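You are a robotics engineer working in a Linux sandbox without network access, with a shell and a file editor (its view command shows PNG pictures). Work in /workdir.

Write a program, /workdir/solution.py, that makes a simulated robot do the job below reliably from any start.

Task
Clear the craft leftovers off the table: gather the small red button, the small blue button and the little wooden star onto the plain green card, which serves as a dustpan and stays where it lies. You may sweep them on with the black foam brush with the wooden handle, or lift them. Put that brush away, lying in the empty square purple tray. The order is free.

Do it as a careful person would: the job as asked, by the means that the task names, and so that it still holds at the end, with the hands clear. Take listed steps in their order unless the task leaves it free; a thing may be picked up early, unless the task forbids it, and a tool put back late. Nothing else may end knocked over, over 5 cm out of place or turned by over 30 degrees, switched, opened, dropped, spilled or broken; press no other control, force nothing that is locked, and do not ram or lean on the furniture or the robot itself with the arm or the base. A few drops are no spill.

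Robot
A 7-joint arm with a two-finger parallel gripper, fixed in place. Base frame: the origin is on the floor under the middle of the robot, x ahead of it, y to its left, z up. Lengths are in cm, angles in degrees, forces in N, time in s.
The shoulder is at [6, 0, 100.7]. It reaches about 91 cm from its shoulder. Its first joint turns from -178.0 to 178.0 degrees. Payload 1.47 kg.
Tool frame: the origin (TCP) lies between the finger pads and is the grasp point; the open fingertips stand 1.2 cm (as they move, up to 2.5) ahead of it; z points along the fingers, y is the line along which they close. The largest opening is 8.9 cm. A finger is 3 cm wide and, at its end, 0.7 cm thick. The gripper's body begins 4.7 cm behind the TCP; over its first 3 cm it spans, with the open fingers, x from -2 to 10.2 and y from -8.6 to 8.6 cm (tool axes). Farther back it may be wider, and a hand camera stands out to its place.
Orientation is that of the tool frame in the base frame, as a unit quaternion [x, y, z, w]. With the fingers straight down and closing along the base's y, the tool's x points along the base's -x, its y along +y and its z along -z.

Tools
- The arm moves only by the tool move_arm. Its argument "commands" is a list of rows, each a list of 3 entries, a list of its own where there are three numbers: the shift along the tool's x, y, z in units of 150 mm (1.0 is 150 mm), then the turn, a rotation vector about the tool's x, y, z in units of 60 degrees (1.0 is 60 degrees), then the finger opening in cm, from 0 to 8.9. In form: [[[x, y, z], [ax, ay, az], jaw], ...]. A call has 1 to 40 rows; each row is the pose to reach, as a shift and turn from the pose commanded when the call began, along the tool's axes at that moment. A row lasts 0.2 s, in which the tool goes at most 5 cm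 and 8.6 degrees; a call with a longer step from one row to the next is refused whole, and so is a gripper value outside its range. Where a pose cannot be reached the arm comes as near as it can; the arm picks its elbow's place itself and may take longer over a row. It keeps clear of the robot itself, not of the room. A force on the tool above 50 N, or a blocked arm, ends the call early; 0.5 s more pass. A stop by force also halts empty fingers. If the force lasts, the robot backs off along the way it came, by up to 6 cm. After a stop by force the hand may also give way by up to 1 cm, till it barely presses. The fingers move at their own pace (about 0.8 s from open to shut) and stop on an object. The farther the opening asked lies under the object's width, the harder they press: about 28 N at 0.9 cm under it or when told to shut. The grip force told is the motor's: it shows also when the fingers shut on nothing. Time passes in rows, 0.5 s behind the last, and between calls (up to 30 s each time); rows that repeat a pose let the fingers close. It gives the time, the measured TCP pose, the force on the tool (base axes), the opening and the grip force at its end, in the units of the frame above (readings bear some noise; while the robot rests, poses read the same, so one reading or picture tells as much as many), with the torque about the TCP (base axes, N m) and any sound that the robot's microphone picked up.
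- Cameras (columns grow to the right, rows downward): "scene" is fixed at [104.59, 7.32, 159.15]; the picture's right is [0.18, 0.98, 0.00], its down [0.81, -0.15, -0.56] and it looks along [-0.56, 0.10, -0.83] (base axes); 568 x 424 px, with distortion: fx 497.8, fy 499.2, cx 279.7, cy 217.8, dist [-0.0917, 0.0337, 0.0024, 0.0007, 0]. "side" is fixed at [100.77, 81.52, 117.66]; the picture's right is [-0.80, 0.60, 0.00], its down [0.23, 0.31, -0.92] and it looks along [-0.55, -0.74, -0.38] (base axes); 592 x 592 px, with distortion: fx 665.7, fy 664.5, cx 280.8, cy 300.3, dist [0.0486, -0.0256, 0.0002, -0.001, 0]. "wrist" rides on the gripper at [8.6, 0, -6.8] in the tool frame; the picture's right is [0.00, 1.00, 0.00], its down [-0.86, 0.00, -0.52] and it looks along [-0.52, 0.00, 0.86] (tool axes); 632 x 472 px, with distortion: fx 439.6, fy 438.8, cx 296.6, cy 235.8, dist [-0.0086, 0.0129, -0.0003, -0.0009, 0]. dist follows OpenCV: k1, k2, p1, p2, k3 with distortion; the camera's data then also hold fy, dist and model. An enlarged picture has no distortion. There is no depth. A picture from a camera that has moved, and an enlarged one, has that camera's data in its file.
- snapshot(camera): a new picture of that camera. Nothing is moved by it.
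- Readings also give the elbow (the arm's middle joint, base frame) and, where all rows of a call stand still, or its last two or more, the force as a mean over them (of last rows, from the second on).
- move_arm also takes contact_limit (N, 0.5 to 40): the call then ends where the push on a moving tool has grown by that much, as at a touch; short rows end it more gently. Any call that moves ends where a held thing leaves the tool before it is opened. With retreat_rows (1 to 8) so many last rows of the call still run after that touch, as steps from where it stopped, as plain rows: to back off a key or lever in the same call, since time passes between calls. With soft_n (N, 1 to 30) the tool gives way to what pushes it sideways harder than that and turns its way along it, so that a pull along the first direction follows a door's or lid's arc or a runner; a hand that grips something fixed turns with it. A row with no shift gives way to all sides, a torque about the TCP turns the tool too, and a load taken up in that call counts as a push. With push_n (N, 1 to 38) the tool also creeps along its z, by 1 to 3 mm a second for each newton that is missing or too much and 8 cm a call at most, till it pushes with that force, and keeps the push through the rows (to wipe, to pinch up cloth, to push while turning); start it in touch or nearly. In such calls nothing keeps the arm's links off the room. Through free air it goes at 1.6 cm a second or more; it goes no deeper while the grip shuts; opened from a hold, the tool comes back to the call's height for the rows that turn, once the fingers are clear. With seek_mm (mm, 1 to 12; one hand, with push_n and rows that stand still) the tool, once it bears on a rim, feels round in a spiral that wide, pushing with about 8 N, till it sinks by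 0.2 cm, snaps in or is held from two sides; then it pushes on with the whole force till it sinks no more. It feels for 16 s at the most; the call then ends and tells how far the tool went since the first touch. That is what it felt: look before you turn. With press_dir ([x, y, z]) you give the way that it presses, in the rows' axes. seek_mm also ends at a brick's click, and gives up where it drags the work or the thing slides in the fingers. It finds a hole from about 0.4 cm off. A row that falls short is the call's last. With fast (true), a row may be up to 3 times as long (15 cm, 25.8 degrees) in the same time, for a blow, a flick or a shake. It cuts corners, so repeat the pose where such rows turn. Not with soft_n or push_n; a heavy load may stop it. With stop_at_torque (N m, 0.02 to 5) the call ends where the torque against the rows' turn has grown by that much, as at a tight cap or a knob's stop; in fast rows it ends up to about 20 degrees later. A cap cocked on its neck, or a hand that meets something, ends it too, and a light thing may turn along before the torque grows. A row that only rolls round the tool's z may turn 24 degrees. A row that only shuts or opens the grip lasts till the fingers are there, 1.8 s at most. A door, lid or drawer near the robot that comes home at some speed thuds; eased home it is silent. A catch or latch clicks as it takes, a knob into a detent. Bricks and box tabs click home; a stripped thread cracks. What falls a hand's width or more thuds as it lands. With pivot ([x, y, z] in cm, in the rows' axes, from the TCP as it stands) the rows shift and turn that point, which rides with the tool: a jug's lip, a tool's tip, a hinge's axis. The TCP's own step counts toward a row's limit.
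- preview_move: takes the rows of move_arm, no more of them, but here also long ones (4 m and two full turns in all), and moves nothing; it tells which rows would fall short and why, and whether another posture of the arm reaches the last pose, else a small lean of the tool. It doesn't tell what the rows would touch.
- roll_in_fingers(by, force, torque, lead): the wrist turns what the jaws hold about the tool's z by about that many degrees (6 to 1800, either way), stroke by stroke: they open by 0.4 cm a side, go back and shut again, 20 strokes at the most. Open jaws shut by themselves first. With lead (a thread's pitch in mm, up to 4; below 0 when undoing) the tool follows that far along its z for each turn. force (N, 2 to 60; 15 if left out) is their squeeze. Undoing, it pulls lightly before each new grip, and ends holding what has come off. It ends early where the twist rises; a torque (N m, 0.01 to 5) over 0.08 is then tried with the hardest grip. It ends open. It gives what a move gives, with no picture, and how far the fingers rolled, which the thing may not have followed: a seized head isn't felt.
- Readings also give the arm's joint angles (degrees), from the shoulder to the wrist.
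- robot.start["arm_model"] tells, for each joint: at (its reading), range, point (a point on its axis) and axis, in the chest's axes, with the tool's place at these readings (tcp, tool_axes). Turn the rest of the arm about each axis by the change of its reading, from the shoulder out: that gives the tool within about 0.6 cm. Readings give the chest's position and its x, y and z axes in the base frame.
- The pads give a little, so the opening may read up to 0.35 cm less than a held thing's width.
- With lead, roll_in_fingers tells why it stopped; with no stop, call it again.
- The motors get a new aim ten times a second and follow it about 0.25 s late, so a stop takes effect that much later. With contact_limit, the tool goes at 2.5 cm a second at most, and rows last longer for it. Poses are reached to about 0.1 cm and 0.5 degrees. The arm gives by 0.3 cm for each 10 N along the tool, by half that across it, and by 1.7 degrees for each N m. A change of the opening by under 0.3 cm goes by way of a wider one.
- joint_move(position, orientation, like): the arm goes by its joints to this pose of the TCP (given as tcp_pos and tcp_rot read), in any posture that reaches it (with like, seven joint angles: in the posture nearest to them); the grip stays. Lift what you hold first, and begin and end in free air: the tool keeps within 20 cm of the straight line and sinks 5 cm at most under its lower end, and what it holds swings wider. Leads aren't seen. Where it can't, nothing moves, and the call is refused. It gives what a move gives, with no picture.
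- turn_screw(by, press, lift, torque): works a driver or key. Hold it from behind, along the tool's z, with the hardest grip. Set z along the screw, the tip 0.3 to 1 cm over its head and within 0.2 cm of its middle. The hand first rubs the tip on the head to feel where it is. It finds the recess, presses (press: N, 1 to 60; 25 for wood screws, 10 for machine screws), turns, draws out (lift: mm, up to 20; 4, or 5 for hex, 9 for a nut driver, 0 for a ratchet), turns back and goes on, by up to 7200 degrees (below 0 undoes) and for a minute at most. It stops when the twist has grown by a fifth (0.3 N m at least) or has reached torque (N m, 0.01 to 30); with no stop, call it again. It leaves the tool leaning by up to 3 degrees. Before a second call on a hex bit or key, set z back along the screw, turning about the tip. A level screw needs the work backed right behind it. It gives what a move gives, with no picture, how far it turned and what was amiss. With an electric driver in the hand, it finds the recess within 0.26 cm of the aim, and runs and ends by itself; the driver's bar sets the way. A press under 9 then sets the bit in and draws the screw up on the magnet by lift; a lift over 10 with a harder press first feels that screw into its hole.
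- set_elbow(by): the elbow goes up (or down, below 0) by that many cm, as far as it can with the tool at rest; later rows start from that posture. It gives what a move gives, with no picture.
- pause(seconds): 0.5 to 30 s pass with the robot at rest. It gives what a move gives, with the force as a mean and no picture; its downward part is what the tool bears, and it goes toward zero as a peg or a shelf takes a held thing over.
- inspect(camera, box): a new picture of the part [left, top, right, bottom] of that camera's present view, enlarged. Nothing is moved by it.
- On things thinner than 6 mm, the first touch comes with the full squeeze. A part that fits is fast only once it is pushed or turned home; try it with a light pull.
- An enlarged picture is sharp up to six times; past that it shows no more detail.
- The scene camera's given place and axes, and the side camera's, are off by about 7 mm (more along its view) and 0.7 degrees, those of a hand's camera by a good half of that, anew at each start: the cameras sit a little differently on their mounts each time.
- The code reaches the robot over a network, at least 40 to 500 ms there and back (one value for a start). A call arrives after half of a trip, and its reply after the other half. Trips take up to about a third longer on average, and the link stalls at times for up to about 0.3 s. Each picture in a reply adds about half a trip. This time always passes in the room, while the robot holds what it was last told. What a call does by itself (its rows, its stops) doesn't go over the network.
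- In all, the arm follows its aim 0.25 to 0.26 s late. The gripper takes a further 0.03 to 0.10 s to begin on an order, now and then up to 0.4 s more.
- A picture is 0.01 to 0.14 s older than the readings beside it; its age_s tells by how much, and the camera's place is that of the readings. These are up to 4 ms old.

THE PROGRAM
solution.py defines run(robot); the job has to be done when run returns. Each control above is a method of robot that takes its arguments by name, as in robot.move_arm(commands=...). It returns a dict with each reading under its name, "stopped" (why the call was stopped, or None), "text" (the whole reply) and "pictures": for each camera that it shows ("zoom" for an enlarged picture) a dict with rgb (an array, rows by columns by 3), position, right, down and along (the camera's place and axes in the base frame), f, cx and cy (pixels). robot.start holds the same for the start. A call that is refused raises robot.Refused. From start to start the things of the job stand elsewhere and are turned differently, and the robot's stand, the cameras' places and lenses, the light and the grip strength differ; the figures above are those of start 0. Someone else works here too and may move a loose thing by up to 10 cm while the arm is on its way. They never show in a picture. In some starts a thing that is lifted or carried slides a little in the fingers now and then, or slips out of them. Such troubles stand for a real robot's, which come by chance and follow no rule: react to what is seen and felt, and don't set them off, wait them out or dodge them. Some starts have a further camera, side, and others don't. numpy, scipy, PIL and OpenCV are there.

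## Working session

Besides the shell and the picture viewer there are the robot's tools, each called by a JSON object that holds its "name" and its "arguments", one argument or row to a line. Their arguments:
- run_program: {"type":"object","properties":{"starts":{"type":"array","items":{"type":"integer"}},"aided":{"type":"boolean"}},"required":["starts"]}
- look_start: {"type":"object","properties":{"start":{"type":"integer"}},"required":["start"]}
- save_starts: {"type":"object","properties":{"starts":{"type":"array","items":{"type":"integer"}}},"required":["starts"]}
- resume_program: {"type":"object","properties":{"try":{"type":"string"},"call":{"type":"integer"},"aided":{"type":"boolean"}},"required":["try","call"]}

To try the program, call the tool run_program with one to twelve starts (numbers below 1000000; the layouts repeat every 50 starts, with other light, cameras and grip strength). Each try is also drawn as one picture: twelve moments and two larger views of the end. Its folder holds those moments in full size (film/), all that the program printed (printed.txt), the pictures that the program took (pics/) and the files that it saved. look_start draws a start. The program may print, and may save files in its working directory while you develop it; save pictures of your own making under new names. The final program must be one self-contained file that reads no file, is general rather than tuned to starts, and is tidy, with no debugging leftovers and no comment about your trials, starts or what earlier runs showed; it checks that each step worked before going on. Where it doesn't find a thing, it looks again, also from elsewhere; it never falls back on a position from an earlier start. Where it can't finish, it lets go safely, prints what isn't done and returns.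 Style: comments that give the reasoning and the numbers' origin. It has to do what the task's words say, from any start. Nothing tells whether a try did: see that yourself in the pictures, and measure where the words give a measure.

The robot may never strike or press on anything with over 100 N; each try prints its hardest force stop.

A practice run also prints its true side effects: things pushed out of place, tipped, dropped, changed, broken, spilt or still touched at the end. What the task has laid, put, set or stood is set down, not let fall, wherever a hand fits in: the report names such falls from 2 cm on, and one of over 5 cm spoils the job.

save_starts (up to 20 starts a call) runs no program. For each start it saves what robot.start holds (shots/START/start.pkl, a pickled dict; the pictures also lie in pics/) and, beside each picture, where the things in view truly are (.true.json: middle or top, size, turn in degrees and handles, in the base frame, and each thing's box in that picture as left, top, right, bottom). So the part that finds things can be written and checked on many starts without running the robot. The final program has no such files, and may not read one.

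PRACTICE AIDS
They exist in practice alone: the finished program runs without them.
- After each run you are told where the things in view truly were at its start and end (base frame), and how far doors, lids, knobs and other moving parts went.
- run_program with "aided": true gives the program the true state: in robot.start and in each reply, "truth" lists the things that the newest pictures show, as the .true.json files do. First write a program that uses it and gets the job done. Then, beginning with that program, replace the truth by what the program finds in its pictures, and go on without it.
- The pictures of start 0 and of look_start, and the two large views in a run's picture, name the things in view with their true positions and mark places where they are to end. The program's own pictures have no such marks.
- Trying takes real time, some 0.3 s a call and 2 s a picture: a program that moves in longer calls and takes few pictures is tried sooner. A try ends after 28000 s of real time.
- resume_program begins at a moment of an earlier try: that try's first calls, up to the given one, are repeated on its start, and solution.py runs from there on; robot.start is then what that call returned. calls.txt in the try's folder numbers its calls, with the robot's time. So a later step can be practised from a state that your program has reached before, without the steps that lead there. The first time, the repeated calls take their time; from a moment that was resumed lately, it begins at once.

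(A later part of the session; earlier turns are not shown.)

```bash
cd /workdir && wc -l solution.py && sed -n 1,400p solution.py
```

```text
929 solution.py
"""Lift two buttons and a star onto the green card, and lay the foam brush in the purple tray.

The wrist camera surveys the table, the fingers feel its height, and the camera's mount is
measured on the card. Then each thing is looked at closely, pinched with the fingertips at the
table, carried low and set down by touch. Things can be moved by someone or slip, so every place
is looked at right before it is used, and every result afterwards.

Lengths are in cm, angles in degrees, forces in N; places are in the base frame.
"""
from dataclasses import dataclass, replace
from itertools import combinations

import cv2
import numpy as np
from scipy.optimize import least_squares
from scipy.spatial.transform import Rotation


np.set_printoptions(precision=2, suppress=True, linewidth=200)  # DBG
def dbg(*a):  # DBG
    import re  # DBG
    open("dbg.txt", "a").write(re.sub(r"np.float64|array|Sighting|Pose|position=", "", re.sub(r"(\.\d\d)\d+", r"\1", " ".join(map(str, a)))) + "\n")  # DBG


class Setback(Exception):
    """A step did not work. The hand is freed and the thing gets another turn."""


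def unit(angle):
    return np.array([np.cos(np.radians(angle)), np.sin(np.radians(angle))])


def turned(points, angle):
    c, s = unit(angle)
    return np.asarray(points, float) @ np.array([[c, s], [-s, c]])


def wrapped(angle, period=360.0):
    return (angle + period / 2) % period - period / 2


def grid(*axes):
    """All combinations of the values given for each coordinate, one point a row."""
    return np.stack(np.meshgrid(*axes, indexing="ij"), -1).reshape(-1, len(axes)).astype(float)


# ------------------------------------------------------------------------------------ the things

def rectangle(x0, x1, width):
    return np.array([[x0, -width / 2], [x1, -width / 2], [x1, width / 2], [x0, width / 2]])


@dataclass(frozen=True, eq=False)
class Thing:
    name: str
    colour: str
    outline: np.ndarray  # of the part in that colour, seen from above
    period: float        # the outline repeats after this turn (0: round)
    level: float         # height of the outline that a camera sees, above the table
    radius: float        # of the circle round the whole thing
    convex: bool = True


# Sizes are the things' own. A flat body's silhouette is centred on its half height.
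DISC = np.array([1.1 * unit(a) for a in range(0, 360, 10)])
POINTS = np.array([(0.55 if k % 2 else 1.25) * unit(36 * k) for k in range(10)])
RED = Thing("red button", "red", DISC, 0, 0.2, 1.1)
BLUE = Thing("blue button", "blue", DISC, 0, 0.2, 1.1)
STAR = Thing("star", "wood", POINTS, 72, 0.2, 1.25, convex=False)
CARD = Thing("card", "green", rectangle(-4.6, 4.6, 6.6), 180, 0.0, 5.7)
TRAY = Thing("tray", "purple", rectangle(-6.25, 6.25, 12.5), 90, 0.5, 8.9)
BRUSH = Thing("brush", "wood", rectangle(-2.2, 5.7, 0.85), 360, 0.45, 5.9, convex=False)
BRUSH_HEAD = rectangle(-5.7, -2.2, 2.4)
PIECES = (RED, BLUE, STAR)
TRAY_FLOOR = 0.35  # above the table
TRAY_WALL = 0.35   # thickness


@dataclass(frozen=True)
class Sighting:
    xy: np.ndarray
    yaw: float
    fit: float    # overlap of outline and colour patch, over their union
    shown: float  # share of the outline that the picture shows

    def to_base(self, points):
        return self.xy + turned(points, self.yaw)

    def margin(self, thing, points):
        """How far the points lie inside this rectangular thing (below 0: outside)."""
        local = turned(np.atleast_2d(points) - self.xy, -self.yaw)
        return float((thing.outline.max(0) - np.abs(local)).min())


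# -------------------------------------------------------------------------------------- the hand

SHOULDER = np.array([6.0, 0.0, 100.7])
# From the arm model: the TCP lies 24.7 ahead of the sixth joint's level and 7.6 beside that
# joint, and the two long links span 64.9 at most. Some bend is kept so that the arm stays exact.
HAND_LENGTH, WRIST_OFFSET, ARM_SPAN = 24.7, 7.6, 63.3
MAX_LEAN = 42    # brings the fingertips 85 from the shoulder's axis
MAX_TWIST = 100  # hand yaw off the outward direction; the last joint ends at 175
CAMERA_IN_TOOL = np.array([8.6, 0.0, -6.8])
FINGER_WIDTH, FINGER_THICKNESS, WIDE_OPEN = 3.0, 0.7, 8.9


def fingertip(gap):
    """How far the tips stand ahead of the TCP: they swing on 5.5 cm links, 1.24 to 2.54."""
    return np.sqrt(5.5 ** 2 - (gap / 2 - 0.9) ** 2) - 2.96


def finger_ends(gap, shut_to=None):
    """Tool-frame points that cover the fingers' end faces, and their way in to `shut_to`."""
    across = np.linspace((shut_to or gap) / 2, gap / 2 + FINGER_THICKNESS, 4)
    return grid(np.linspace(-FINGER_WIDTH / 2, FINGER_WIDTH / 2, 7), [*across, *-across], [fingertip(gap)])


def outward(xy):
    """The direction from the shoulder to a place."""
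    return np.degrees(np.arctan2(xy[1] - SHOULDER[1], xy[0] - SHOULDER[0]))


@dataclass(frozen=True)
class Pose:
    """A tool pose with the fingers about downward.

    `yaw` is the direction of the camera's side of the hand. `lean` swings the fingers from the
    vertical, towards the camera's side and to its left; it turns along with the yaw, so a change
    of yaw alone keeps a held thing level.
    """
    position: np.ndarray
    yaw: float
    lean: np.ndarray

    @property
    def rotation(self):
        return (Rotation.from_euler("z", self.yaw, degrees=True)
                * Rotation.from_rotvec([self.lean[1], -self.lean[0], 0], degrees=True)
                * Rotation.from_euler("x", np.pi))

    @staticmethod
    def of(position, rotation):
        z = rotation.apply([0, 0, 1])
        swing = z[:2] * np.degrees(np.arccos(min(-z[2], 1.0))) / max(np.hypot(*z[:2]), 1e-9)
        x = (Rotation.from_rotvec([-swing[1], swing[0], 0], degrees=True) * rotation).apply([1, 0, 0])
        yaw = np.degrees(np.arctan2(x[1], x[0]))
        return Pose(np.array(position, float), yaw, turned(swing, -yaw))

    @staticmethod
    def over(xy, z, yaw, lean, point, gap):
        """The tool-frame `point` above `xy`, and the lowest finger corner at the height `z`."""
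        pose = Pose(np.zeros(3), yaw, np.array(lean, float))
        return pose.shifted([*(xy - pose.to_base(point)[:2]), z - pose.lowest(gap)])

    def to_base(self, points):
        return self.position + self.rotation.apply(points)

    def lowest(self, gap):
        return self.to_base(finger_ends(gap))[:, 2].min()

    def shifted(self, by):
        return replace(self, position=self.position + by)

    def towards(self, goal, share):
        return Pose(*(a + share * (b - a) for a, b in
                      ((self.position, goal.position), (self.yaw, goal.yaw), (self.lean, goal.lean))))

    def in_reach(self):
        z = self.rotation.apply([0, 0, 1])
        wrist = self.position - HAND_LENGTH * z - SHOULDER
        along = wrist @ z
        return np.hypot(along, np.linalg.norm(wrist - along * z) - WRIST_OFFSET) <= ARM_SPAN


def leaning_to_reach(pose_for, lean, direction, headroom=0.0):
    """`pose_for(lean)` with the least further lean that reaches it and `headroom` above, or None."""
    for more in range(MAX_LEAN + 1):
        pose = pose_for(np.asarray(lean, float) + more * unit(direction))
        if np.linalg.norm(pose.lean) > MAX_LEAN:
            break
        if pose.in_reach() and pose.shifted([0, 0, headroom]).in_reach():
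            return pose
    return None


class Arm:
    """Moves to absolute poses. Rows count from the commanded pose, so that is kept track of."""

    def __init__(self, robot):
        self.robot = robot
        self.reading = robot.start
        self.pose = self.measured
        self.jaw = WIDE_OPEN

    @property
    def measured(self):
        return Pose.of(self.reading["tcp_pos"], Rotation.from_quat(self.reading["tcp_rot"]))

    @property
    def gap(self):
        return self.reading["finger_gap"]

    def unfold(self, goal):
        """Goes to `goal`, elbow up and camera outward.

        There the last joint is in the middle of its range, and leaning out lifts the camera.
        """
        try:
            self.reading = self.robot.joint_move(
                position=goal.position.tolist(), orientation=goal.rotation.as_quat().tolist(),
                like=[float(outward(goal.position)), 0, 0, 110, 0, 45, 0])
            self.pose = goal
        except self.robot.Refused:
            # Turn by rows instead, the way round that unwinds the last joint.
            unwound = outward(self.pose.position) - self.reading["joint angles"][6]
            self.pose = replace(self.pose, yaw=unwound + wrapped(self.pose.yaw - unwound))
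            self.move(goal)

    def move(self, goal, jaw=None, step=4.0, rest=0, contact_limit=None):
        """Goes straight to `goal`, `step` cm a row, then rests some rows. Tells why it stopped."""
        self.jaw = self.jaw if jaw is None else jaw
        start = self.pose
        turn = abs(goal.yaw - start.yaw) + np.linalg.norm(goal.lean - start.lean)
        # A row may turn 8.6 degrees; 20 rows a call stay under half a turn.
        count = int(np.ceil(max(np.linalg.norm(goal.position - start.position) / step, turn / 7.5, 1)))
        path = [start.towards(goal, (k + 1) / count) for k in range(count)] + [goal] * rest
        per_call = 20 if turn > 150 else 40
        options = {"contact_limit": contact_limit} if contact_limit else {}
        for first in range(0, len(path), per_call):
            part, back = path[first:first + per_call], self.pose.rotation.inv()
            rows = [[(back.apply(p.position - self.pose.position) / 15).tolist(),
                     ((back * p.rotation).as_rotvec(degrees=True) / 60).tolist(), float(self.jaw)] for p in part]
            self.reading = self.robot.move_arm(commands=rows, **options)
            self.pose = part[-1]
            if self.reading["stopped"]:
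                break
        self._follow_reading(start, goal)
        return self.reading["stopped"]

    def _follow_reading(self, start, goal):
        measured = self.measured

        def off(pose):  # a degree counts as 0.3 cm, the way the fingertips go round the wrist
            return (np.linalg.norm(pose.position - measured.position)
                    + 0.3 * np.degrees((pose.rotation.inv() * measured.rotation).magnitude()))

        if self.reading["stopped"]:  # the commanded pose stays on the path, where the tool got to
            self.pose = min((start.towards(goal, s) for s in np.linspace(0, 1, 201)), key=off)
        # Poses are reached with a scatter of 0.1 cm: follow the readings slowly, unless far off.
        self.pose = self.pose.towards(measured, 0.15 if off(self.pose) < 0.8 else 1.0)


# ---------------------------------------------------------------------------------------- seeing

# A colour is a direction in the plane (log R/G, log B/G) once the table is balanced to white,
# which shadows leave alone. Name: hue, tolerance, least saturation (about half the thing's own).
COLOURS = {"red": (0, 25, 0.25), "blue": (128, 26, 0.25), "green": (-146, 35, 0.2),
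           "purple": (68, 32, 0.14), "wood": (-60, 24, 0.17)}
FARTHEST = 86  # from the shoulder's axis; what lies beyond is no thing of the job


class Camera:
    """A picture's geometry. `mount` corrects it: a shift and a rotation vector in its own axes."""

    def __init__(self, picture, mount=np.zeros(6)):
        axes = np.column_stack([picture["right"], picture["down"], picture["along"]])
        self.position = picture["position"] + axes @ mount[:3]
        self.axes = axes @ Rotation.from_rotvec(mount[3:], degrees=True).as_matrix()
        self.focal = np.array([picture["f"], picture.get("fy", picture["f"])])
        self.centre = np.array([picture["cx"], picture["cy"]])
        self.dist = np.array(picture.get("dist", np.zeros(5)), float)

    def pixels(self, points):
        local = (points - self.position) @ self.axes
        # Far outside the picture the lens polynomial would fold back into it.
        x, y = np.clip(local[..., :2] / np.maximum(local[..., 2:], 0.1), -1.2, 1.2).T
        k1, k2, p1, p2, k3 = self.dist
        r2 = x * x + y * y
        radial = 1 + r2 * (k1 + r2 * (k2 + r2 * k3))
        bent = np.array([x * radial + 2 * p1 * x * y + p2 * (r2 + 2 * x * x),
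                         y * radial + 2 * p2 * x * y + p1 * (r2 + 2 * y * y)])
        return bent.T * self.focal + self.centre

    def on_plane(self, pixels, z):
        bent = (np.asarray(pixels, float).reshape(-1, 1, 2) - self.centre) / self.focal
        straight = cv2.undistortPoints(bent, np.eye(3), self.dist).reshape(-1, 2)
        rays = np.column_stack([straight, np.ones(len(straight))]) @ self.axes.T
        return self.position[:2] + rays[:, :2] * (z - self.position[2]) / np.minimum(rays[:, 2:], -1e-3)


class Chart:
    """A square of a level plane in cells, rows along y and columns along x, filled from a picture."""

    def __init__(self, camera, centre, z, half, cell):
        count = int(np.ceil(half / cell))
        self.cell, self.corner = cell, np.asarray(centre) - count * cell
        x, y = np.meshgrid(*(c + cell * np.arange(2 * count + 1) for c in self.corner))
        self.places = np.dstack([x, y])
        self.lookup = camera.pixels(np.dstack([x, y, np.full_like(x, z)])).astype(np.float32, order="C")

    def of(self, image):
        return cv2.remap(image.astype(np.float32), self.lookup, None, cv2.INTER_LINEAR)

    def read(self, values, places):
        cells = np.clip(np.round((places - self.corner) / self.cell).astype(int), 0, len(values) - 1)
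        return values[cells[:, 1], cells[:, 0]]


def stamp(outline, radius, cell):
    """How much of each cell in a square the outline covers; its origin is in the middle cell."""
    size, fine = 2 * int(np.ceil(radius / cell)) + 1, 4
    image = np.zeros((size * fine,) * 2, np.uint8)
    corners = (outline / cell + size / 2) * fine - 0.5
    cv2.fillPoly(image, [np.round(corners * 16).astype(np.int32)], 255, shift=4)
    return cv2.resize(image, (size, size), interpolation=cv2.INTER_AREA).astype(np.float32) / 255


class View:
    """A picture sorted into colours. `hiders` are convex bodies in front of it, as base-frame points."""

    def __init__(self, picture, mount=np.zeros(6), hiders=()):
        self.picture = picture
        self.camera = Camera(picture, mount)
        rgb = cv2.GaussianBlur(picture["rgb"].astype(np.float32), (0, 0), 0.8)
        hidden = np.zeros(rgb.shape[:2], np.uint8)
        for body in hiders:
            cv2.fillConvexPoly(hidden, cv2.convexHull(self.camera.pixels(body).astype(np.int32)), 1)
        self.clear = hidden == 0
        # The whitewashed table is the brightest large thing in any view.
        grey = rgb.mean(2)
        low, high = np.percentile(grey, [75, 95])
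        balanced = rgb / np.maximum(np.median(rgb[(grey >= low) & (grey <= high)], axis=0), 1)
        self.light = balanced.mean(2)
        logs = np.log(balanced + 0.03)  # the offset keeps grain in black from making colours
        red, blue = logs[..., 0] - logs[..., 1], logs[..., 2] - logs[..., 1]
        hue, saturation = np.degrees(np.arctan2(blue, red)), np.hypot(red, blue)
        self.masks = {name: self.clear & (np.abs(wrapped(hue - centre)) < spread) & (saturation > least)
                      for name, (centre, spread, least) in COLOURS.items()}
        # Lit as the table is, wood has 0.7 of its brightness, the floor and the foam 0.4.
        self.masks["wood"] &= (self.light > 0.5) | ((saturation > 0.27) & (self.light > 0.3))
        self.foam = self.clear & (saturation < 0.14) & (self.light < 0.5)
        bare_table = (saturation < 0.14) & (self.light > 0.5)
        self.ground = bare_table | self.masks["green"] | self.masks["purple"]

    def patches(self, thing):
        """The connected areas of the thing's colour, as pixel outlines; small gaps are bridged."""
        mask = cv2.morphologyEx(self.masks[thing.colour].astype(np.uint8), cv2.MORPH_CLOSE, np.ones((3, 3)))
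        if thing.radius > 2:
            mask = cv2.morphologyEx(mask, cv2.MORPH_OPEN, np.ones((3, 3)))
        outlines = cv2.findContours(mask, cv2.RETR_EXTERNAL, cv2.CHAIN_APPROX_NONE)[0]
        # The hull takes in glare and whatever lies on the thing.
        return [cv2.convexHull(o) if thing.convex else o for o in outlines if len(o) >= 16]

    def find(self, thing, table):
        """All that may be the thing, wholly or partly shown, the best fit first."""
        z, found = table + thing.level, []
        for patch in self.patches(thing):
            outline = self.camera.on_plane(patch, z).astype(np.float32)
            share = cv2.contourArea(outline) / cv2.contourArea(thing.outline.astype(np.float32))
            centre, radius = cv2.minEnclosingCircle(outline)
            if (0.25 < share < 2.2 and radius < 1.4 * thing.radius
                    and np.linalg.norm(centre - SHOULDER[:2]) < FARTHEST):
                sighting = self._match(thing, patch, np.array(centre), z)
                if sighting.fit > 0.5:
                    found.append(sighting)
        return sorted(found, key=lambda s: -s.fit * min(s.shown + 0.2, 1))

    def _match(self, thing, patch, centre, z):
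        """Lays the thing's outline where it covers most of the patch and least of anything else."""
        cell = min(thing.radius / 30, 0.1)
        chart = Chart(self.camera, centre, z, 1.8 * thing.radius, cell)
        clear = chart.of(self.clear)
        own = chart.of(cv2.drawContours(np.zeros(self.clear.shape, np.uint8), [patch], 0, 1, -1) * self.clear)
        parts = [(thing.outline, own)] + ([(BRUSH_HEAD, chart.of(self.foam))] if thing is BRUSH else [])

        # Blurred votes centre the outline on a patch that is a little too large or too small.
        votes = [(outline, cv2.GaussianBlur(2 * mask - clear, (0, 0), 1.5)) for outline, mask in parts]

        def best_at(yaw):
            scores = sum(cv2.matchTemplate(vote, stamp(turned(outline, yaw), thing.radius, cell), cv2.TM_CCORR)
                         for outline, vote in votes)
            _, score, _, corner = cv2.minMaxLoc(scores)
            return score, yaw, corner

        _, yaw, corner = max(map(best_at, np.arange(0, max(thing.period, 1), 6)))
        if thing.period:
            _, yaw, corner = max(map(best_at, yaw + np.arange(-4, 4.1, 0.5)))
        fits, shown = [], []
        for outline, mask in parts:
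            inside = stamp(turned(outline, yaw), thing.radius, cell)
            window = np.s_[corner[1]:corner[1] + len(inside), corner[0]:corner[0] + len(inside)]
            both, visible = (inside * mask[window]).sum(), (inside * clear[window]).sum()
            # The foam's grey is shared by shadows and the floor, so what lies round it is no misfit.
            fits.append(both / max(visible + (own.sum() - both if mask is own else 0), 1))
            shown.append(visible / inside.sum())
        return Sighting(chart.corner + cell * (np.array(corner) + len(inside) // 2), float(yaw),
                        float(min(fits)), float(np.mean(shown)))


def table_height(views):
```

```bash
cd /workdir && sed -n 400,800p solution.py
```

```text
def table_height(views):
    """The level at which neighbouring views show the same detail in the same places."""
    details = [cv2.GaussianBlur(v.light, (0, 0), 3) - cv2.GaussianBlur(v.light, (0, 0), 12) for v in views]

    def agreement(z):
        charts = [Chart(v.camera, (60, 0), z, 45, 0.6) for v in views]
        laid = [(c.of(d), c.of(v.clear) > 0.99) for c, d, v in zip(charts, details, views)]
        pairs = [(a[in_a & in_b], b[in_a & in_b]) for (a, in_a), (b, in_b) in zip(laid, laid[1:])]
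        a, b = (np.concatenate(side) for side in zip(*pairs))
        return a @ b / max(np.linalg.norm(a) * np.linalg.norm(b), 1e-9)

    return float(max(np.arange(60, 90, 0.5), key=agreement))  # any table that the arm can work on


def measure_mount(views, card, z):
    """The mount correction with which all views show the card's edge as one and the same rectangle.

    Also gives the typical misfit, which is large if the card was moved between the views.
    """
    edges = []
    for view in views:
        outlines = cv2.findContours(view.masks[CARD.colour].astype(np.uint8), cv2.RETR_EXTERNAL,
                                    cv2.CHAIN_APPROX_NONE)[0]
        edge = max(outlines, key=cv2.contourArea).reshape(-1, 2)[::3]
        free = cv2.erode(view.clear.astype(np.uint8), np.ones((9, 9)), borderValue=0)
        edges.append(edge[free[edge[:, 1], edge[:, 0]] > 0])

    def misfit(p):
        mount, xy, yaw, half = p[:6], p[6:8], p[8], p[9:]
        points = np.vstack([Camera(v.picture, mount).on_plane(e, z) for v, e in zip(views, edges)])
        off_edge = (np.abs(turned(points - xy, -yaw)) - half).max(1)
        # The mount is said to be off by about 0.4 cm and 0.4 degrees; edges are good to 0.05 cm.
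        return np.concatenate([off_edge / 0.05, mount / 0.4])

    result = least_squares(misfit, [0] * 6 + [*card.xy, card.yaw, *CARD.outline.max(0)], loss="soft_l1")
    return result.x[:6], 0.05 * np.percentile(np.abs(result.fun[:-6]), 85)


# --------------------------------------------------------------------------------------- the job

# Two rounds of survey poses as (position, yaw, lean). A lean of 31 points the camera straight
# down; from there it covers 65 cm across, so neighbouring views overlap and glare differs.
SURVEYS = ([((54, y, 112), 0, 31) for y in (0, -30, 30)],
           [((48, 40, 106), 40, 34), ((60, 14, 106), 0, 26), ((60, -14, 106), 0, 26), ((48, -40, 106), -40, 34)])
# Heights of the fingertips above the table. Whatever lies among the things is 1 cm high at most.
CARRY_HEIGHT = 2.0  # so that a thing that slips has no way to fall
PEEK_HEIGHT = 3.5   # the lowest from which the camera takes in the card, past a full hand
HOVER_HEIGHT = 4.5  # from here a thing under the fingers is in the middle of the picture
WIDE_HEIGHT = 24.0  # shows 10 cm to all sides, as far as a thing may have been moved
LOOK_HEIGHT = {RED: 7, BLUE: 7, STAR: 7, CARD: 9, BRUSH: 12, TRAY: 17}  # the whole thing and its surroundings
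TOUCH = 3.0  # force of a light touch, well above the readings' noise of 0.5
ROUNDS = 6


@dataclass(frozen=True)
class Grip:
    """What the hand holds: the thing's middle in the tool frame, and its yaw off the hand's."""
    thing: Thing
    point: np.ndarray
    twist: float


def jaws_for(thing):
    """Opening to come down with, the thing's width, and the opening to ask for a firm hold."""
    return (2.0, 0.85, 0.0) if thing is BRUSH else (3.3, 2.2, 1.3)


class Job:
    def __init__(self, robot):
        self.robot = robot
        self.arm = Arm(robot)
        self.mount = np.zeros(6)
        self.table = None
        self.seen = {}    # thing: its latest sighting
        self.grip = None
        self.failed = {thing: [] for thing in (BRUSH, *PIECES)}  # hand yaws of grasps that missed
        self.left = [BRUSH, *PIECES]  # the brush goes first: that makes room round the pieces

    # ---- moving

    def holds(self):
        # Empty fingers close on to the asked opening, about 0.9 under the thing's width.
        return self.grip is not None and self.arm.gap > jaws_for(self.grip.thing)[2] + 0.4

    def check_hold(self):
        if self.grip and not self.holds():
            dbg("slip", self.arm.reading["text"].replace("\n", "; "))  # DBG
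            thing = self.grip.thing
            self.seen[thing] = replace(self.seen[thing], xy=self.arm.measured.to_base(self.grip.point)[:2])
            self.grip = None
            raise Setback("it slipped out of the fingers")

    def go(self, pose, **options):
        stopped = self.arm.move(pose, **options)
        self.check_hold()
        if stopped:
            raise Setback(f"the arm was stopped ({stopped})")

    def height(self):
        return self.arm.measured.lowest(self.arm.gap) - self.table

    def rise_to(self, height):
        if self.height() < height - 0.5:
            self.go(self.arm.pose.shifted([0, 0, height - self.height()]), step=1.0)

    def travel(self, pose, jaw=None):
        self.rise_to(CARRY_HEIGHT if self.grip else PEEK_HEIGHT)
        self.go(pose, jaw=jaw, step=3.0 if self.grip else 4.0)

    def feel_down(self, level, force=TOUCH, beyond=0.7):
        """Lowers the fingertips till they, or what they hold, touch. Tells how far above `level`."""
        goal = self.arm.pose.shifted([0, 0, level - beyond - self.height()])
        self.arm.move(goal, step=0.12, contact_limit=force)
        return self.height() - level

    def level_at(self, xy):
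        """Height above the table of what a thing at `xy` lies on."""
        return TRAY_FLOOR if TRAY in self.seen and self.seen[TRAY].margin(TRAY, xy) > 0 else 0.0

    def ground_for(self, thing):
        """Height of what the thing is believed to lie on."""
        loose = thing in self.seen and thing not in (CARD, TRAY)
        return self.table + (self.level_at(self.seen[thing].xy) if loose else 0.0)

    # ---- looking

    def look(self):
        picture = self.robot.snapshot(camera="wrist")["pictures"]["wrist"]
        inner, tip = self.arm.gap / 2, fingertip(self.arm.gap)
        # Each finger is a thin end, a thicker shank and a knuckle: (width, from how far behind the tip).
        bodies = [grid([-1.6, 1.6], side * (inner + np.array([-0.1, width])), [tip - back, tip - 6.5])
                  for side in (-1, 1) for width, back in ((0.8, -0.1), (1.4, 1.5), (2.9, 3.6))]
        if self.grip and self.grip.thing is not BRUSH:
            bodies.append(self.grip.point + grid([-1.5, 1.5], [-1.3, 1.3], [-0.4, 0.4]))
        dbg("look", self.arm.reading["clock"], self.arm.reading["tcp_pos"], self.arm.reading["tcp_rot"], self.arm.gap, self.grip and self.grip.thing.name, self.arm.reading["joint angles"])  # DBG
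        return View(picture, self.mount, [self.arm.measured.to_base(body) for body in bodies])

    def look_at(self, xy, height, yaw):
        """Takes a picture with `xy` in the middle of the part that the fingers leave free."""
        gap = self.arm.gap if self.grip else WIDE_OPEN
        sight = np.array([-0.42, 0, 1])  # that part spans slopes of 0.05 to 0.77 off the tool's z

        def pose_for(lean):
            pose = Pose.over(xy, self.table + height, yaw, lean, CAMERA_IN_TOOL, gap)
            ray = pose.rotation.apply(sight)
            return pose.shifted([*(ray[:2] / ray[2] * (pose.to_base(CAMERA_IN_TOOL)[2] - self.table)), 0])

        pose = leaning_to_reach(pose_for, self.arm.pose.lean if self.grip else (0, 0), outward(xy) - yaw)
        if pose is None:
            raise Setback("the place to look from is out of reach")
        self.travel(pose, jaw=None if self.grip else WIDE_OPEN)
        return self.look()

    def recognise(self, view, thing):
        """Notes the thing if this close view shows it beyond doubt."""
        # The tray is larger than the view from a low hand, but its square is fixed by less.
        enough = 0.6 if thing is TRAY else 0.85
        sure = [s for s in view.find(thing, self.ground_for(thing))
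                if s.shown > enough and s.fit > (0.75 if thing.convex else 0.65)]
        if not sure: dbg("not recognised", thing.name, view.find(thing, self.table))  # DBG
        if sure:
            self.seen[thing] = sure[0]
        return bool(sure)

    def survey(self, poses):
        views = []
        for position, yaw, lean in poses:
            pose = Pose(np.array(position, float), yaw, np.array([lean, 0.0]))
            self.go(pose, jaw=None if self.grip else WIDE_OPEN)
            views.append(self.look())
        return views

    def guesses(self, views, thing):
        """Where these views from afar suggest the thing to be, the likeliest first."""
        found = [s for view in views for s in view.find(thing, self.table) if s.shown > 0.75 or thing not in PIECES]
        distinct = []
        for sighting in sorted(found, key=lambda s: -s.fit * min(s.shown + 0.2, 1)):
            if all(np.linalg.norm(sighting.xy - other.xy) > 2 for other in distinct):
                distinct.append(sighting)
        return distinct[:3]

    def looking_yaw(self, thing, sighting):
        ahead = outward(sighting.xy)
        if self.grip and thing is CARD:  # the low view is wider than deep: the card lies across it
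            return ahead + wrapped(sighting.yaw + 90 - ahead, 180)
        if self.grip and thing is TRAY:  # already turned as the brush is to be laid
            return ahead + wrapped(sighting.yaw + 45 - self.grip.twist - ahead, 90)
        return ahead

    def leads(self, thing):
        """Places to look for the thing: where it was last, then what ever wider views suggest."""
        last = self.seen.get(thing)
        if last:
            yield last
        yield from self.guesses([View(self.robot.snapshot(camera="scene")["pictures"]["scene"])], thing)[:1]
        if last:
            yield from self.guesses([self.look_at(last.xy, WIDE_HEIGHT, outward(last.xy))], thing)
        for poses in SURVEYS:
            self.rise_to(PEEK_HEIGHT)
            yield from self.guesses(self.survey(poses), thing)

    def locate(self, thing):
        """Finds the thing afresh, and gives the close view that shows it."""
        height = PEEK_HEIGHT if self.grip else LOOK_HEIGHT[thing]
        for lead in self.leads(thing):
            for aside in (0, 30):  # a second look, from another side, gets past glare
                yaw = self.looking_yaw(thing, lead)
                view = self.look_at(lead.xy, height, yaw if self.grip else yaw + aside)
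                if self.recognise(view, thing):
                    return view
                glimpses = self.guesses([view], thing)
                if not glimpses:
                    break
                lead = glimpses[0]
        raise Setback(f"the {thing.name} was not found")

    # ---- getting ready

    def get_bearings(self):
        position, yaw, lean = SURVEYS[0][0]
        self.arm.unfold(Pose(np.array(position, float), yaw, np.array([lean, 0.0])))
        views = self.survey(SURVEYS[0])
        self.table = table_height(views)
        for thing in (CARD, TRAY, BRUSH, *PIECES):
            for sighting in self.guesses(views, thing)[:1]:
                self.seen[thing] = sighting
        dbg("bearings", self.table, {t.name: s for t, s in self.seen.items()})
        self.feel_table()
        self.calibrate()

    def feel_table(self):
        """Pictures give the height to about 1 cm; a 0.4 cm thin piece needs it ten times as well."""
        self.locate(CARD)  # a spot that is known to be flat and bare, and thin as paper
        xy, gap = self.seen[CARD].xy, 2.2
        pose = leaning_to_reach(lambda lean: Pose.over(xy, self.table + 2.5, outward(xy), lean, [0, 0, 2.5], gap),
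                                (0, 0), 0)
        if pose is None:
            raise Setback("the card is out of reach")
        self.travel(pose, jaw=gap)
        above = np.inf
        for _ in range(4):  # a real surface stops the hand twice at the same height
            before, above = above, self.feel_down(0, beyond=2.5)
            if self.arm.reading["stopped"] and abs(above - before) < 0.1:
                self.table += above
                dbg("table", self.table)
                return
            self.go(self.arm.pose.shifted([0, 0, 0.4]))
        raise Setback("the table was not felt where the pictures show it")

    def calibrate(self):
        """The mount's error of 0.4 cm would land a finger on a piece; it shows when the hand turns."""
        for _ in range(3):
            views = [self.locate(CARD)]
            card = self.seen[CARD]
            views += [self.look_at(card.xy, height, outward(card.xy) + twist)
                      for twist, height in ((-80, 7), (0, 18), (80, 7))]
            if all(self.recognise(view, CARD) for view in views):
                mount, misfit = measure_mount(views, card, self.table)
                dbg("mount", mount, misfit)
                if misfit < 0.08:
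                    self.mount = mount
                    return
        print("The camera's mount could not be measured; going on with it as given.")

    # ---- room for the fingers

    def free_room(self, view, xy, without=None):
        """A function that tells how far places round `xy` are from anything standing on the ground."""
        chart = Chart(view.camera, xy, self.table + 0.3, 9, 0.1)
        taken = chart.of(view.clear & ~view.ground) > 0.5
        taken = cv2.morphologyEx(taken.astype(np.uint8), cv2.MORPH_OPEN, np.ones((3, 3))) > 0  # wood grain
        if TRAY in self.seen:  # its wall has the colour of its floor
            tray = self.seen[TRAY]
            depth = (TRAY.outline.max() - np.abs(turned(chart.places - tray.xy, -tray.yaw))).min(-1)
            taken |= (depth > 0) & (depth < TRAY_WALL)
        if without:
            local = turned(chart.places - self.seen[without].xy, -self.seen[without].yaw)
            if without is BRUSH:
                taken &= (np.abs(local[..., 1]) > 0.9) | (np.abs(local[..., 0]) > 6.5)
            else:
                taken &= np.linalg.norm(local, axis=-1) > without.radius + 0.4
        distance = chart.cell * cv2.distanceTransform((~taken).astype(np.uint8), cv2.DIST_L2, 5)
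        return lambda places: chart.read(distance, np.atleast_2d(places))

    @staticmethod
    def merit(pose, thing, room):
        """Room for the fingers counts up to 0.7 cm; then an upright hand and an easy wrist."""
        opening, width, _ = jaws_for(thing)
        clearance = room(pose.to_base(finger_ends(opening, width))[:, :2])
        return (min(clearance.min(), 0.7) - (clearance == 0).mean() - 0.02 * np.linalg.norm(pose.lean)
                - 0.001 * abs(pose.yaw - outward(pose.position)))

    # ---- picking up

    def piece_grasps(self, piece):
        """Pinches round the piece. Both tips must reach the table, so the hand leans along them only."""
        sighting, opening = self.seen[piece], jaws_for(piece)[0]
        ahead, level = outward(sighting.xy), self.table + self.level_at(sighting.xy)

        def pinch(yaw, offset):
            def pose_for(lean):
                # Leaning, the pads come down to the piece only near their low corner. It is held where
                # their edge has risen by 0.08, and no nearer to the corner than the hand's scatter.
                from_corner = np.clip(0.08 / np.tan(np.radians(max(lean[0], 0.1))), 0.25, FINGER_WIDTH / 2)
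                point = [from_corner - FINGER_WIDTH / 2, 0, fingertip(opening)]
                return Pose.over(sighting.xy + offset * unit(yaw), level, yaw, lean, point, opening)
            return leaning_to_reach(pose_for, (0, 0), 0, HOVER_HEIGHT)

        for yaw in ahead + np.arange(-MAX_TWIST, MAX_TWIST + 1, 5):
            pose = pinch(yaw, 0.0)
            if pose and piece is STAR and pose.lean[0] < 8:
                # One point on one pad and two on the other: the star cannot turn.
                pose = pinch(yaw + wrapped(sighting.yaw + 90 - yaw, 36), 0.0)
            elif pose and piece is STAR:
                # A corner takes one point only: go across two, 0.39 off the middle, towards the third.
                yaw += wrapped(sighting.yaw - yaw, 36)
                pose = pinch(yaw, 0.39 if abs(wrapped(sighting.yaw - yaw, 72)) < 18 else -0.39)
            if pose:
                yield pose

    def brush_grasps(self):
        """Pinches across the handle, between the head and the handle's middle, where it balances."""
        brush, opening = self.seen[BRUSH], jaws_for(BRUSH)[0]
        ahead, level = outward(brush.xy), self.table + self.level_at(brush.xy)
        yaw = ahead + wrapped(brush.yaw - ahead, 180)
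        for along in (0.5, 1.2, 1.9, 2.6):
            xy = brush.to_base([along, 0])
            pose = leaning_to_reach(
                lambda lean: Pose.over(xy, level, yaw, lean, [0, 0, fingertip(opening) - 0.3], opening),
                (0, 0), ahead - yaw, HOVER_HEIGHT)
            if pose:
                yield pose

    def best_grasp(self, thing, view):
        room = self.free_room(view, self.seen[thing].xy, without=thing)
        poses = list(self.brush_grasps() if thing is BRUSH else self.piece_grasps(thing))
        if not poses:
            raise Setback("it lies out of reach")
        return max(poses, key=lambda pose: self.merit(pose, thing, room)
                   - sum(0.4 for yaw in self.failed[thing] if abs(wrapped(pose.yaw - yaw, 180)) < 25))

    def hover(self, thing, view):
        """Brings the open fingers above the thing, as a last look from there shows it."""
        for _ in range(4):
            planned, grasp = self.seen[thing], self.best_grasp(thing, view)
            self.travel(grasp.shifted([0, 0, HOVER_HEIGHT]), jaw=jaws_for(thing)[0])
            view = self.look()
            if not self.recognise(view, thing):
                view = self.locate(thing)
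            shift, turn = self.seen[thing].xy - planned.xy, self.seen[thing].yaw - planned.yaw
            dbg("hover", thing.name, self.seen[thing], shift, grasp)
            if np.linalg.norm(shift) < 0.6 and (not thing.period or abs(wrapped(turn, thing.period)) < 8):
                return grasp.shifted([*shift, 0])
        raise Setback("it was never in the same place twice")

    def pick_up(self, thing, view):
        _, width, squeeze = jaws_for(thing)
        grasp = self.hover(thing, view)
        sighting = self.seen[thing]
        level = self.level_at(sighting.xy)
        self.travel(grasp.shifted([0, 0, HOVER_HEIGHT]), jaw=jaws_for(thing)[0]) if self.height() > HOVER_HEIGHT + 1 else None
        self.go(grasp.shifted([0, 0, 1.3]), step=2.0)
        above = self.feel_down(level)
        if above > 0.22:
            above = self.feel_down(level)
        dbg("touch", above, self.arm.measured.position - grasp.position)
        # In the fingers' shadow a thing may be hard to make out; then the shut fingers will tell.
        for now in self.look().find(thing, self.ground_for(thing))[:1]:
            dbg("at touch", now, now.xy - sighting.xy)
            if now.shown > 0.8 and np.linalg.norm(now.xy - sighting.xy) > 0.7:
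                self.seen[thing] = now
                raise Setback("it is no longer between the fingers")
        # Stopping high means a finger stands on something. If it does so from two sides already,
        # that something is what the thing lies on.
        if above > 0.22 and len(self.failed[thing]) < 2:
            self.failed[thing].append(grasp.yaw)
            raise Setback(f"a finger stopped {above:.1f} cm above the ground")
        # Shutting brings the tips 0.07 forward: give them that, so that they drag nothing along.
        self.go(self.arm.pose.shifted([0, 0, 0.08]))
        self.go(self.arm.pose, jaw=squeeze, rest=3)
        dbg("shut", self.arm.gap, self.arm.reading["gripper_force"], self.height())
        if abs(self.arm.gap - width) > 0.4:
            self.failed[thing].append(grasp.yaw)
            gap = self.arm.gap
            self.go(self.arm.pose, jaw=jaws_for(thing)[0], rest=2)
            raise Setback(f"the fingers shut to {gap:.1f} cm, not to its width")
        hand = self.arm.measured
        point = hand.rotation.inv().apply([*sighting.xy, self.table + level + thing.level] - hand.position)
        self.grip = Grip(thing, point * [1, 0, 1], sighting.yaw - hand.yaw)  # the jaws centre it
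        self.rise_to(CARRY_HEIGHT)

    # ---- setting down

    def holding_over(self, xy, yaw):
        """The held thing on the ground at `xy`, leaning as it was picked up if the reach allows."""
        level = self.table + self.level_at(xy)
        return leaning_to_reach(lambda lean: Pose.over(xy, level, yaw, lean, self.grip.point, self.arm.gap),
                                self.arm.pose.lean, outward(xy) - yaw, PEEK_HEIGHT)

    def card_landings(self, room):
        """Ways to lay the held piece on a spot that also leaves room for those still to come."""
```

```bash
cd /workdir && sed -n 800,930p solution.py; cp solution.py dev/solution_v1.py; ls runs; cat dev/pics.py
```

```text
        """Ways to lay the held piece on a spot that also leaves room for those still to come."""
        card = self.seen[CARD]
        # These spots keep a piece 0.75 inside the edge; three can be 3.4 apart, a finger's room.
        spots = card.to_base(grid([-2.6, -1.3, 0, 1.3, 2.6], [-1.1, 0, 1.1]))
        apart = room(spots) + STAR.radius
        to_come = 1 + sum(1 for piece in PIECES if piece is not self.grip.thing and not self.in_place(piece))

        def merit(chosen):
            gaps = [np.linalg.norm(spots[i] - spots[j]) for i, j in combinations(chosen, 2)]
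            return (min(3.4, *apart[list(chosen)], *gaps)
                    - 0.01 * np.linalg.norm(spots[list(chosen)] - card.xy, axis=1).sum())

        xy = spots[max(combinations(range(len(spots)), to_come), key=merit)[0]]
        return [self.holding_over(xy, outward(xy) + twist) for twist in range(-MAX_TWIST, MAX_TWIST + 1, 10)]

    def tray_landings(self):
        """Ways to lay the brush on a diagonal; 0.4 towards its narrow end leaves 2 cm at both ends."""
        tray, landings = self.seen[TRAY], []
        ahead = outward(tray.xy)
        for diagonal in tray.yaw + np.arange(45, 360, 90):
            twist = wrapped(diagonal - self.grip.twist - ahead)
            if abs(twist) < MAX_TWIST:
                landings.append(self.holding_over(tray.xy + 0.4 * unit(diagonal), ahead + twist))
        return landings

    def set_down(self):
        thing = self.grip.thing
        target = TRAY if thing is BRUSH else CARD
        room = self.free_room(self.locate(target), self.seen[target].xy, without=None)
        hand = self.arm.pose
        landings = [pose for pose in (self.tray_landings() if thing is BRUSH else self.card_landings(room)) if pose]
        if not landings:
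            raise Setback(f"the {target.name} is out of reach")
        pose = max(landings, key=lambda p: (0 if thing is BRUSH else self.merit(p, thing, room))
                   - 0.05 * np.linalg.norm(p.lean - hand.lean) - 0.002 * abs(p.yaw - hand.yaw))
        dbg("land", self.seen[target], pose.to_base(self.grip.point), pose)
        self.travel(pose.shifted([0, 0, CARRY_HEIGHT]))
        self.release()

    def release(self):
        """Lowers what is held till it rests, and only then opens, just enough to come away."""
        thing = self.grip.thing
        xy = self.arm.pose.to_base(self.grip.point)[:2]
        level = self.level_at(xy)
        # A thing that has tipped in the fingers touches early; a firmer push lays it level.
        if self.feel_down(level) > 0.25 and self.holds():
            self.feel_down(level, force=7.0)
        dbg("release", self.height() - level, self.arm.gap)
        self.seen[thing] = replace(self.seen[thing], xy=xy)
        self.grip = None
        self.arm.move(self.arm.pose.shifted([0, 0, 0.1]))  # tips off the ground: opening must not drag it
        self.arm.move(self.arm.pose, jaw=jaws_for(thing)[1] + 0.9, rest=2)
        self.rise_to(PEEK_HEIGHT)

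    # ---- checking

    def in_place(self, thing):
        """By the latest sightings: wholly inside the tray's wall, or wholly on the card and on no other piece."""
        if thing not in self.seen or (TRAY if thing is BRUSH else CARD) not in self.seen:
            return False
        sighting = self.seen[thing]
        if thing is BRUSH:
            corners = sighting.to_base(np.vstack([BRUSH.outline, BRUSH_HEAD]))
            return self.seen[TRAY].margin(TRAY, corners) > TRAY_WALL + 0.15
        return self.seen[CARD].margin(CARD, sighting.xy) > thing.radius + 0.1

    def confirm(self, things):
        """Looks at the card or the tray again, and tells which of its things are not in place."""
        view = self.locate(TRAY if BRUSH in things else CARD)
        missing = []
        for thing in things:
            try:
                if not self.recognise(view, thing):
                    self.locate(thing)
                dbg("confirm", thing.name, self.seen[thing], self.in_place(thing))
                if not self.in_place(thing):
                    missing.append(thing)
            except Setback:
                missing.append(thing)
        return missing

    def put_away(self, thing):
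        view = self.locate(thing)
        if not self.in_place(thing):
            self.pick_up(thing, view)
            self.set_down()
        if self.confirm([thing]):
            raise Setback("it does not lie where it should")

    def free_hand(self):
        """After a setback: sets down whatever is still held, and lifts the hand clear."""
        if self.table is None:
            return
        try:
            if self.holds():
                self.release()
            self.grip = None
            self.rise_to(PEEK_HEIGHT)
        except (Setback, self.robot.Refused) as setback:
            print(f"The hand could not be lifted: {setback}.")

    def work(self):
        self.get_bearings()
        for _ in range(ROUNDS):
            for thing in list(self.left):
                try:
                    self.put_away(thing)
                    self.left.remove(thing)
                except (Setback, self.robot.Refused) as setback:
                    print(f"Setback with the {thing.name}: {setback}.")
                    self.free_hand()
            if not self.left:  # what was done early may have been moved since
                self.left = self.confirm([BRUSH]) + self.confirm(PIECES)
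                if not self.left:
                    return


def run(robot):
    job = Job(robot)
    try:
        job.work()
        finished = not job.left
    except (Setback, robot.Refused) as setback:
        print(f"Cannot go on: {setback}.")
        finished = False
    job.free_hand()
    if finished:
        print("Done: both buttons and the star lie on the card, and the brush lies in the tray.")
    else:
        print("Not done:", ", ".join(thing.name for thing in job.left) or "the last check")
002_start0
003_start0
006_start1
006_start11
006_start5
007_start103
007_start109
007_start12
007_start14
007_start52
007_start55
007_start56
007_start69
import sys,cv2,glob
sys.path.insert(0,'.')
from dev.logsheet import tile
d=sys.argv[1]; fs=sorted(glob.glob(d+'/pics/*.png')); a,b=int(sys.argv[2]),int(sys.argv[3])
fs=[f for f in fs if a<=int(f.split('/')[-1][:3])<=b]
tile([(f.split('/')[-1],cv2.imread(f)[:,:,::-1]) for f in fs],'dev/o.png',int(sys.argv[4]) if len(sys.argv)>4 else 4,int(sys.argv[5]) if len(sys.argv)>5 else 360)
```

```bash
cd /workdir && for d in runs/006* runs/007*; do echo == $d; grep -E "^(touch|shut|release|at touch)" $d/dbg.txt | cut -c1-140; done | head -220
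```

```text
== runs/006_start1
== runs/006_start11
== runs/006_start5
== runs/007_start103
touch -0.05 [ 0.03  0.01 -0.05]
at touch (xy=([ 49.39, -13.62]), yaw=304.0, fit=0.70, shown=0.62) [ 0.02 -0.03]
shut 0.84 28.3 0.06
release 0.12 0.84
touch -0.03 [-0.   -0.01 -0.04]
at touch (xy=([42.76,  7.16]), yaw=0.0, fit=0.93, shown=1.0) [0.11 0.02]
shut 2.2 27.2 0.01
release 0.03 2.2
touch -0.04 [-0.01 -0.03 -0.05]
at touch (xy=([61.66, 44.46]), yaw=0.0, fit=0.90, shown=1.0) [0.09 0.07]
shut 1.24 0.1 0.26
touch -0.04 [-0.01 -0.02 -0.04]
at touch (xy=([61.1 , 22.42]), yaw=21.0, fit=0.64, shown=1.0) [ 0.1  -0.01]
shut 2.23 25.7 0.06
release 0.09 2.23
touch -0.05 [-0.   -0.05 -0.05]
at touch (xy=([60.93, 45.26]), yaw=0.0, fit=0.90, shown=1.0) [0.04 0.09]
shut 2.17 27.8 -0.00
release 0.04 2.17
== runs/007_start109
touch -0.01 [-0.01  0.02 -0.01]
shut 0.83 23.7 0.07
release 0.14 0.83
touch 0.00 [0.07 0.03 0.01]
at touch (xy=([63.79, 17.33]), yaw=0.0, fit=0.93, shown=1.0) [0.08 0.05]
shut 2.18 23.4 -0.02
release 0.00 2.18
touch -0.03 [ 0.05 -0.01 -0.03]
at touch (xy=([60.38, 13.92]), yaw=0.0, fit=0.92, shown=1.0) [ 0.06 -0.01]
shut 2.18 23.3 0.05
release 0.05 2.18
touch -0.02 [ 0.03  0.04 -0.01]
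at touch (xy=([42.56, 12.78]), yaw=22.5, fit=0.76, shown=1.0) [-0.04 -0.04]
shut 2.26 20.9 0.01
release 0.04 2.26
== runs/007_start12
touch -0.02 [-0.01  0.05 -0.02]
shut 0.84 27.8 0.10
release 0.03 0.84
touch -0.02 [-0.07 -0.13 -0.01]
at touch (xy=([72.86, 16.03]), yaw=0.0, fit=0.93, shown=1.0) [0.08 0.01]
shut 2.15 25.1 -0.01
release -0.00 2.15
touch -0.04 [-0.02 -0.1  -0.03]
at touch (xy=([61.35, 10.42]), yaw=0.0, fit=0.92, shown=1.0) [ 0.09 -0.02]
shut 2.19 24.9 -0.03
release 0.01 2.19
touch -0.02 [ 0.07 -0.05 -0.02]
shut 2.35 26.6 0.03
release 0.06 2.35
== runs/007_start14
touch -0.03 [ 0.03 -0.   -0.03]
at touch (xy=([52.69, 17.92]), yaw=161.0, fit=0.76, shown=1.0) [ 0.06 -0.01]
shut 0.82 27.6 0.11
release 0.14 0.82
touch -0.03 [ 0.1  -0.02 -0.02]
at touch (xy=([62.19, 23.61]), yaw=0.0, fit=0.93, shown=1.0) [0.09 0.02]
shut 2.18 21.8 0.04
release 0.06 2.18
touch -0.01 [ 0.13  0.03 -0.  ]
at touch (xy=([58.45, 35.13]), yaw=0.0, fit=0.92, shown=1.0) [0.05 0.03]
shut 2.14 22.5 0.04
release 0.06 2.14
touch -0.01 [ 0.19 -0.07 -0.  ]
at touch (xy=([66.96, 31.89]), yaw=56.5, fit=0.63, shown=1.0) [-0.   -0.02]
shut 2.25 24.8 0.05
release 0.09 2.25
== runs/007_start52
touch -0.01 [ 0.05  0.   -0.01]
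at touch (xy=([59.67, -6.01]), yaw=346.5, fit=0.71, shown=0.74) [-0.08 -0.01]
shut 0.83 28.1 0.10
release 0.13 0.83
touch -0.03 [ 0.03  0.06 -0.03]
at touch (xy=([68.32, 14.59]), yaw=0.0, fit=0.93, shown=1.0) [-0.02  0.05]
shut 2.15 27.2 0.02
release 0.05 2.15
touch -0.01 [-0.09  0.02 -0.01]
at touch (xy=([64.12, 24.6 ]), yaw=0.0, fit=0.93, shown=1.0) [-0.02  0.05]
shut 2.22 21.7 0.04
release 0.08 2.22
touch -0.02 [ 0.01 -0.02 -0.02]
at touch (xy=([46.  ,  8.28]), yaw=51.0, fit=0.77, shown=1.0) [-0.09  0.04]
shut 2.23 24.6 0.03
release 0.07 2.23
== runs/007_start55
touch -0.04 [ 0.03 -0.03 -0.04]
shut 0.85 27.9 0.08
release 0.12 0.85
touch -0.06 [-0.06  0.03 -0.05]
at touch (xy=([75.45,  5.02]), yaw=0.0, fit=0.93, shown=1.0) [ 0.07 -0.01]
shut 2.15 27.6 0.03
release 0.07 2.15
touch -0.05 [ 0.1   0.01 -0.05]
at touch (xy=([68.92, -2.44]), yaw=0.0, fit=0.91, shown=1.0) [0.06 0.04]
shut 2.21 25.2 0.00
release 0.03 2.21
touch -0.07 [-0.   -0.01 -0.06]
at touch (xy=([71.76,  6.91]), yaw=51.0, fit=0.82, shown=1.0) [0.04 0.01]
shut 2.24 23.6 -0.06
release -0.00 2.24
== runs/007_start56
touch -0.04 [-0.03  0.07 -0.04]
shut 0.85 20.7 0.09
release 0.11 0.85
touch -0.04 [-0.01 -0.04 -0.04]
at touch (xy=([50.8 , 17.17]), yaw=0.0, fit=0.93, shown=1.0) [ 0.07 -0.01]
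shut 2.18 19.8 0.04
release 0.04 2.18
touch -0.03 [ 0.01 -0.03 -0.03]
at touch (xy=([63.35, 30.27]), yaw=0.0, fit=0.91, shown=1.0) [ 0.02 -0.02]
shut 2.2 20.3 0.00
release 0.05 2.2
touch -0.01 [ 0.02 -0.11 -0.  ]
at touch (xy=([59.07,  6.93]), yaw=18.5, fit=0.80, shown=1.0) [ 0.01 -0.02]
shut 2.24 17.2 0.00
release 0.05 2.24
== runs/007_start69
touch -0.03 [ 0.01 -0.01 -0.03]
shut 0.83 27.6 0.09
release 0.13 0.83
touch -0.05 [ 0.04 -0.01 -0.04]
at touch (xy=([59.14, -3.93]), yaw=0.0, fit=0.94, shown=1.0) [ 0.09 -0.02]
shut 2.19 27.3 0.03
release 0.06 2.19
touch -0.04 [ 0.03 -0.02 -0.04]
at touch (xy=([47.13, 22.87]), yaw=0.0, fit=0.90, shown=1.0) [0.08 0.03]
shut 2.2 27.6 -0.04
release 0.01 2.2
touch -0.03 [-0.05 -0.05 -0.03]
at touch (xy=([61.64, 34.14]), yaw=6.5, fit=0.84, shown=1.0) [0.07 0.03]
shut 2.24 22.7 0.01
release 0.00 2.24grep: runs/006_start1/dbg.txt: No such file or directory
grep: runs/006_start11/dbg.txt: No such file or directory
grep: runs/006_start5/dbg.txt: No such file or directory
```

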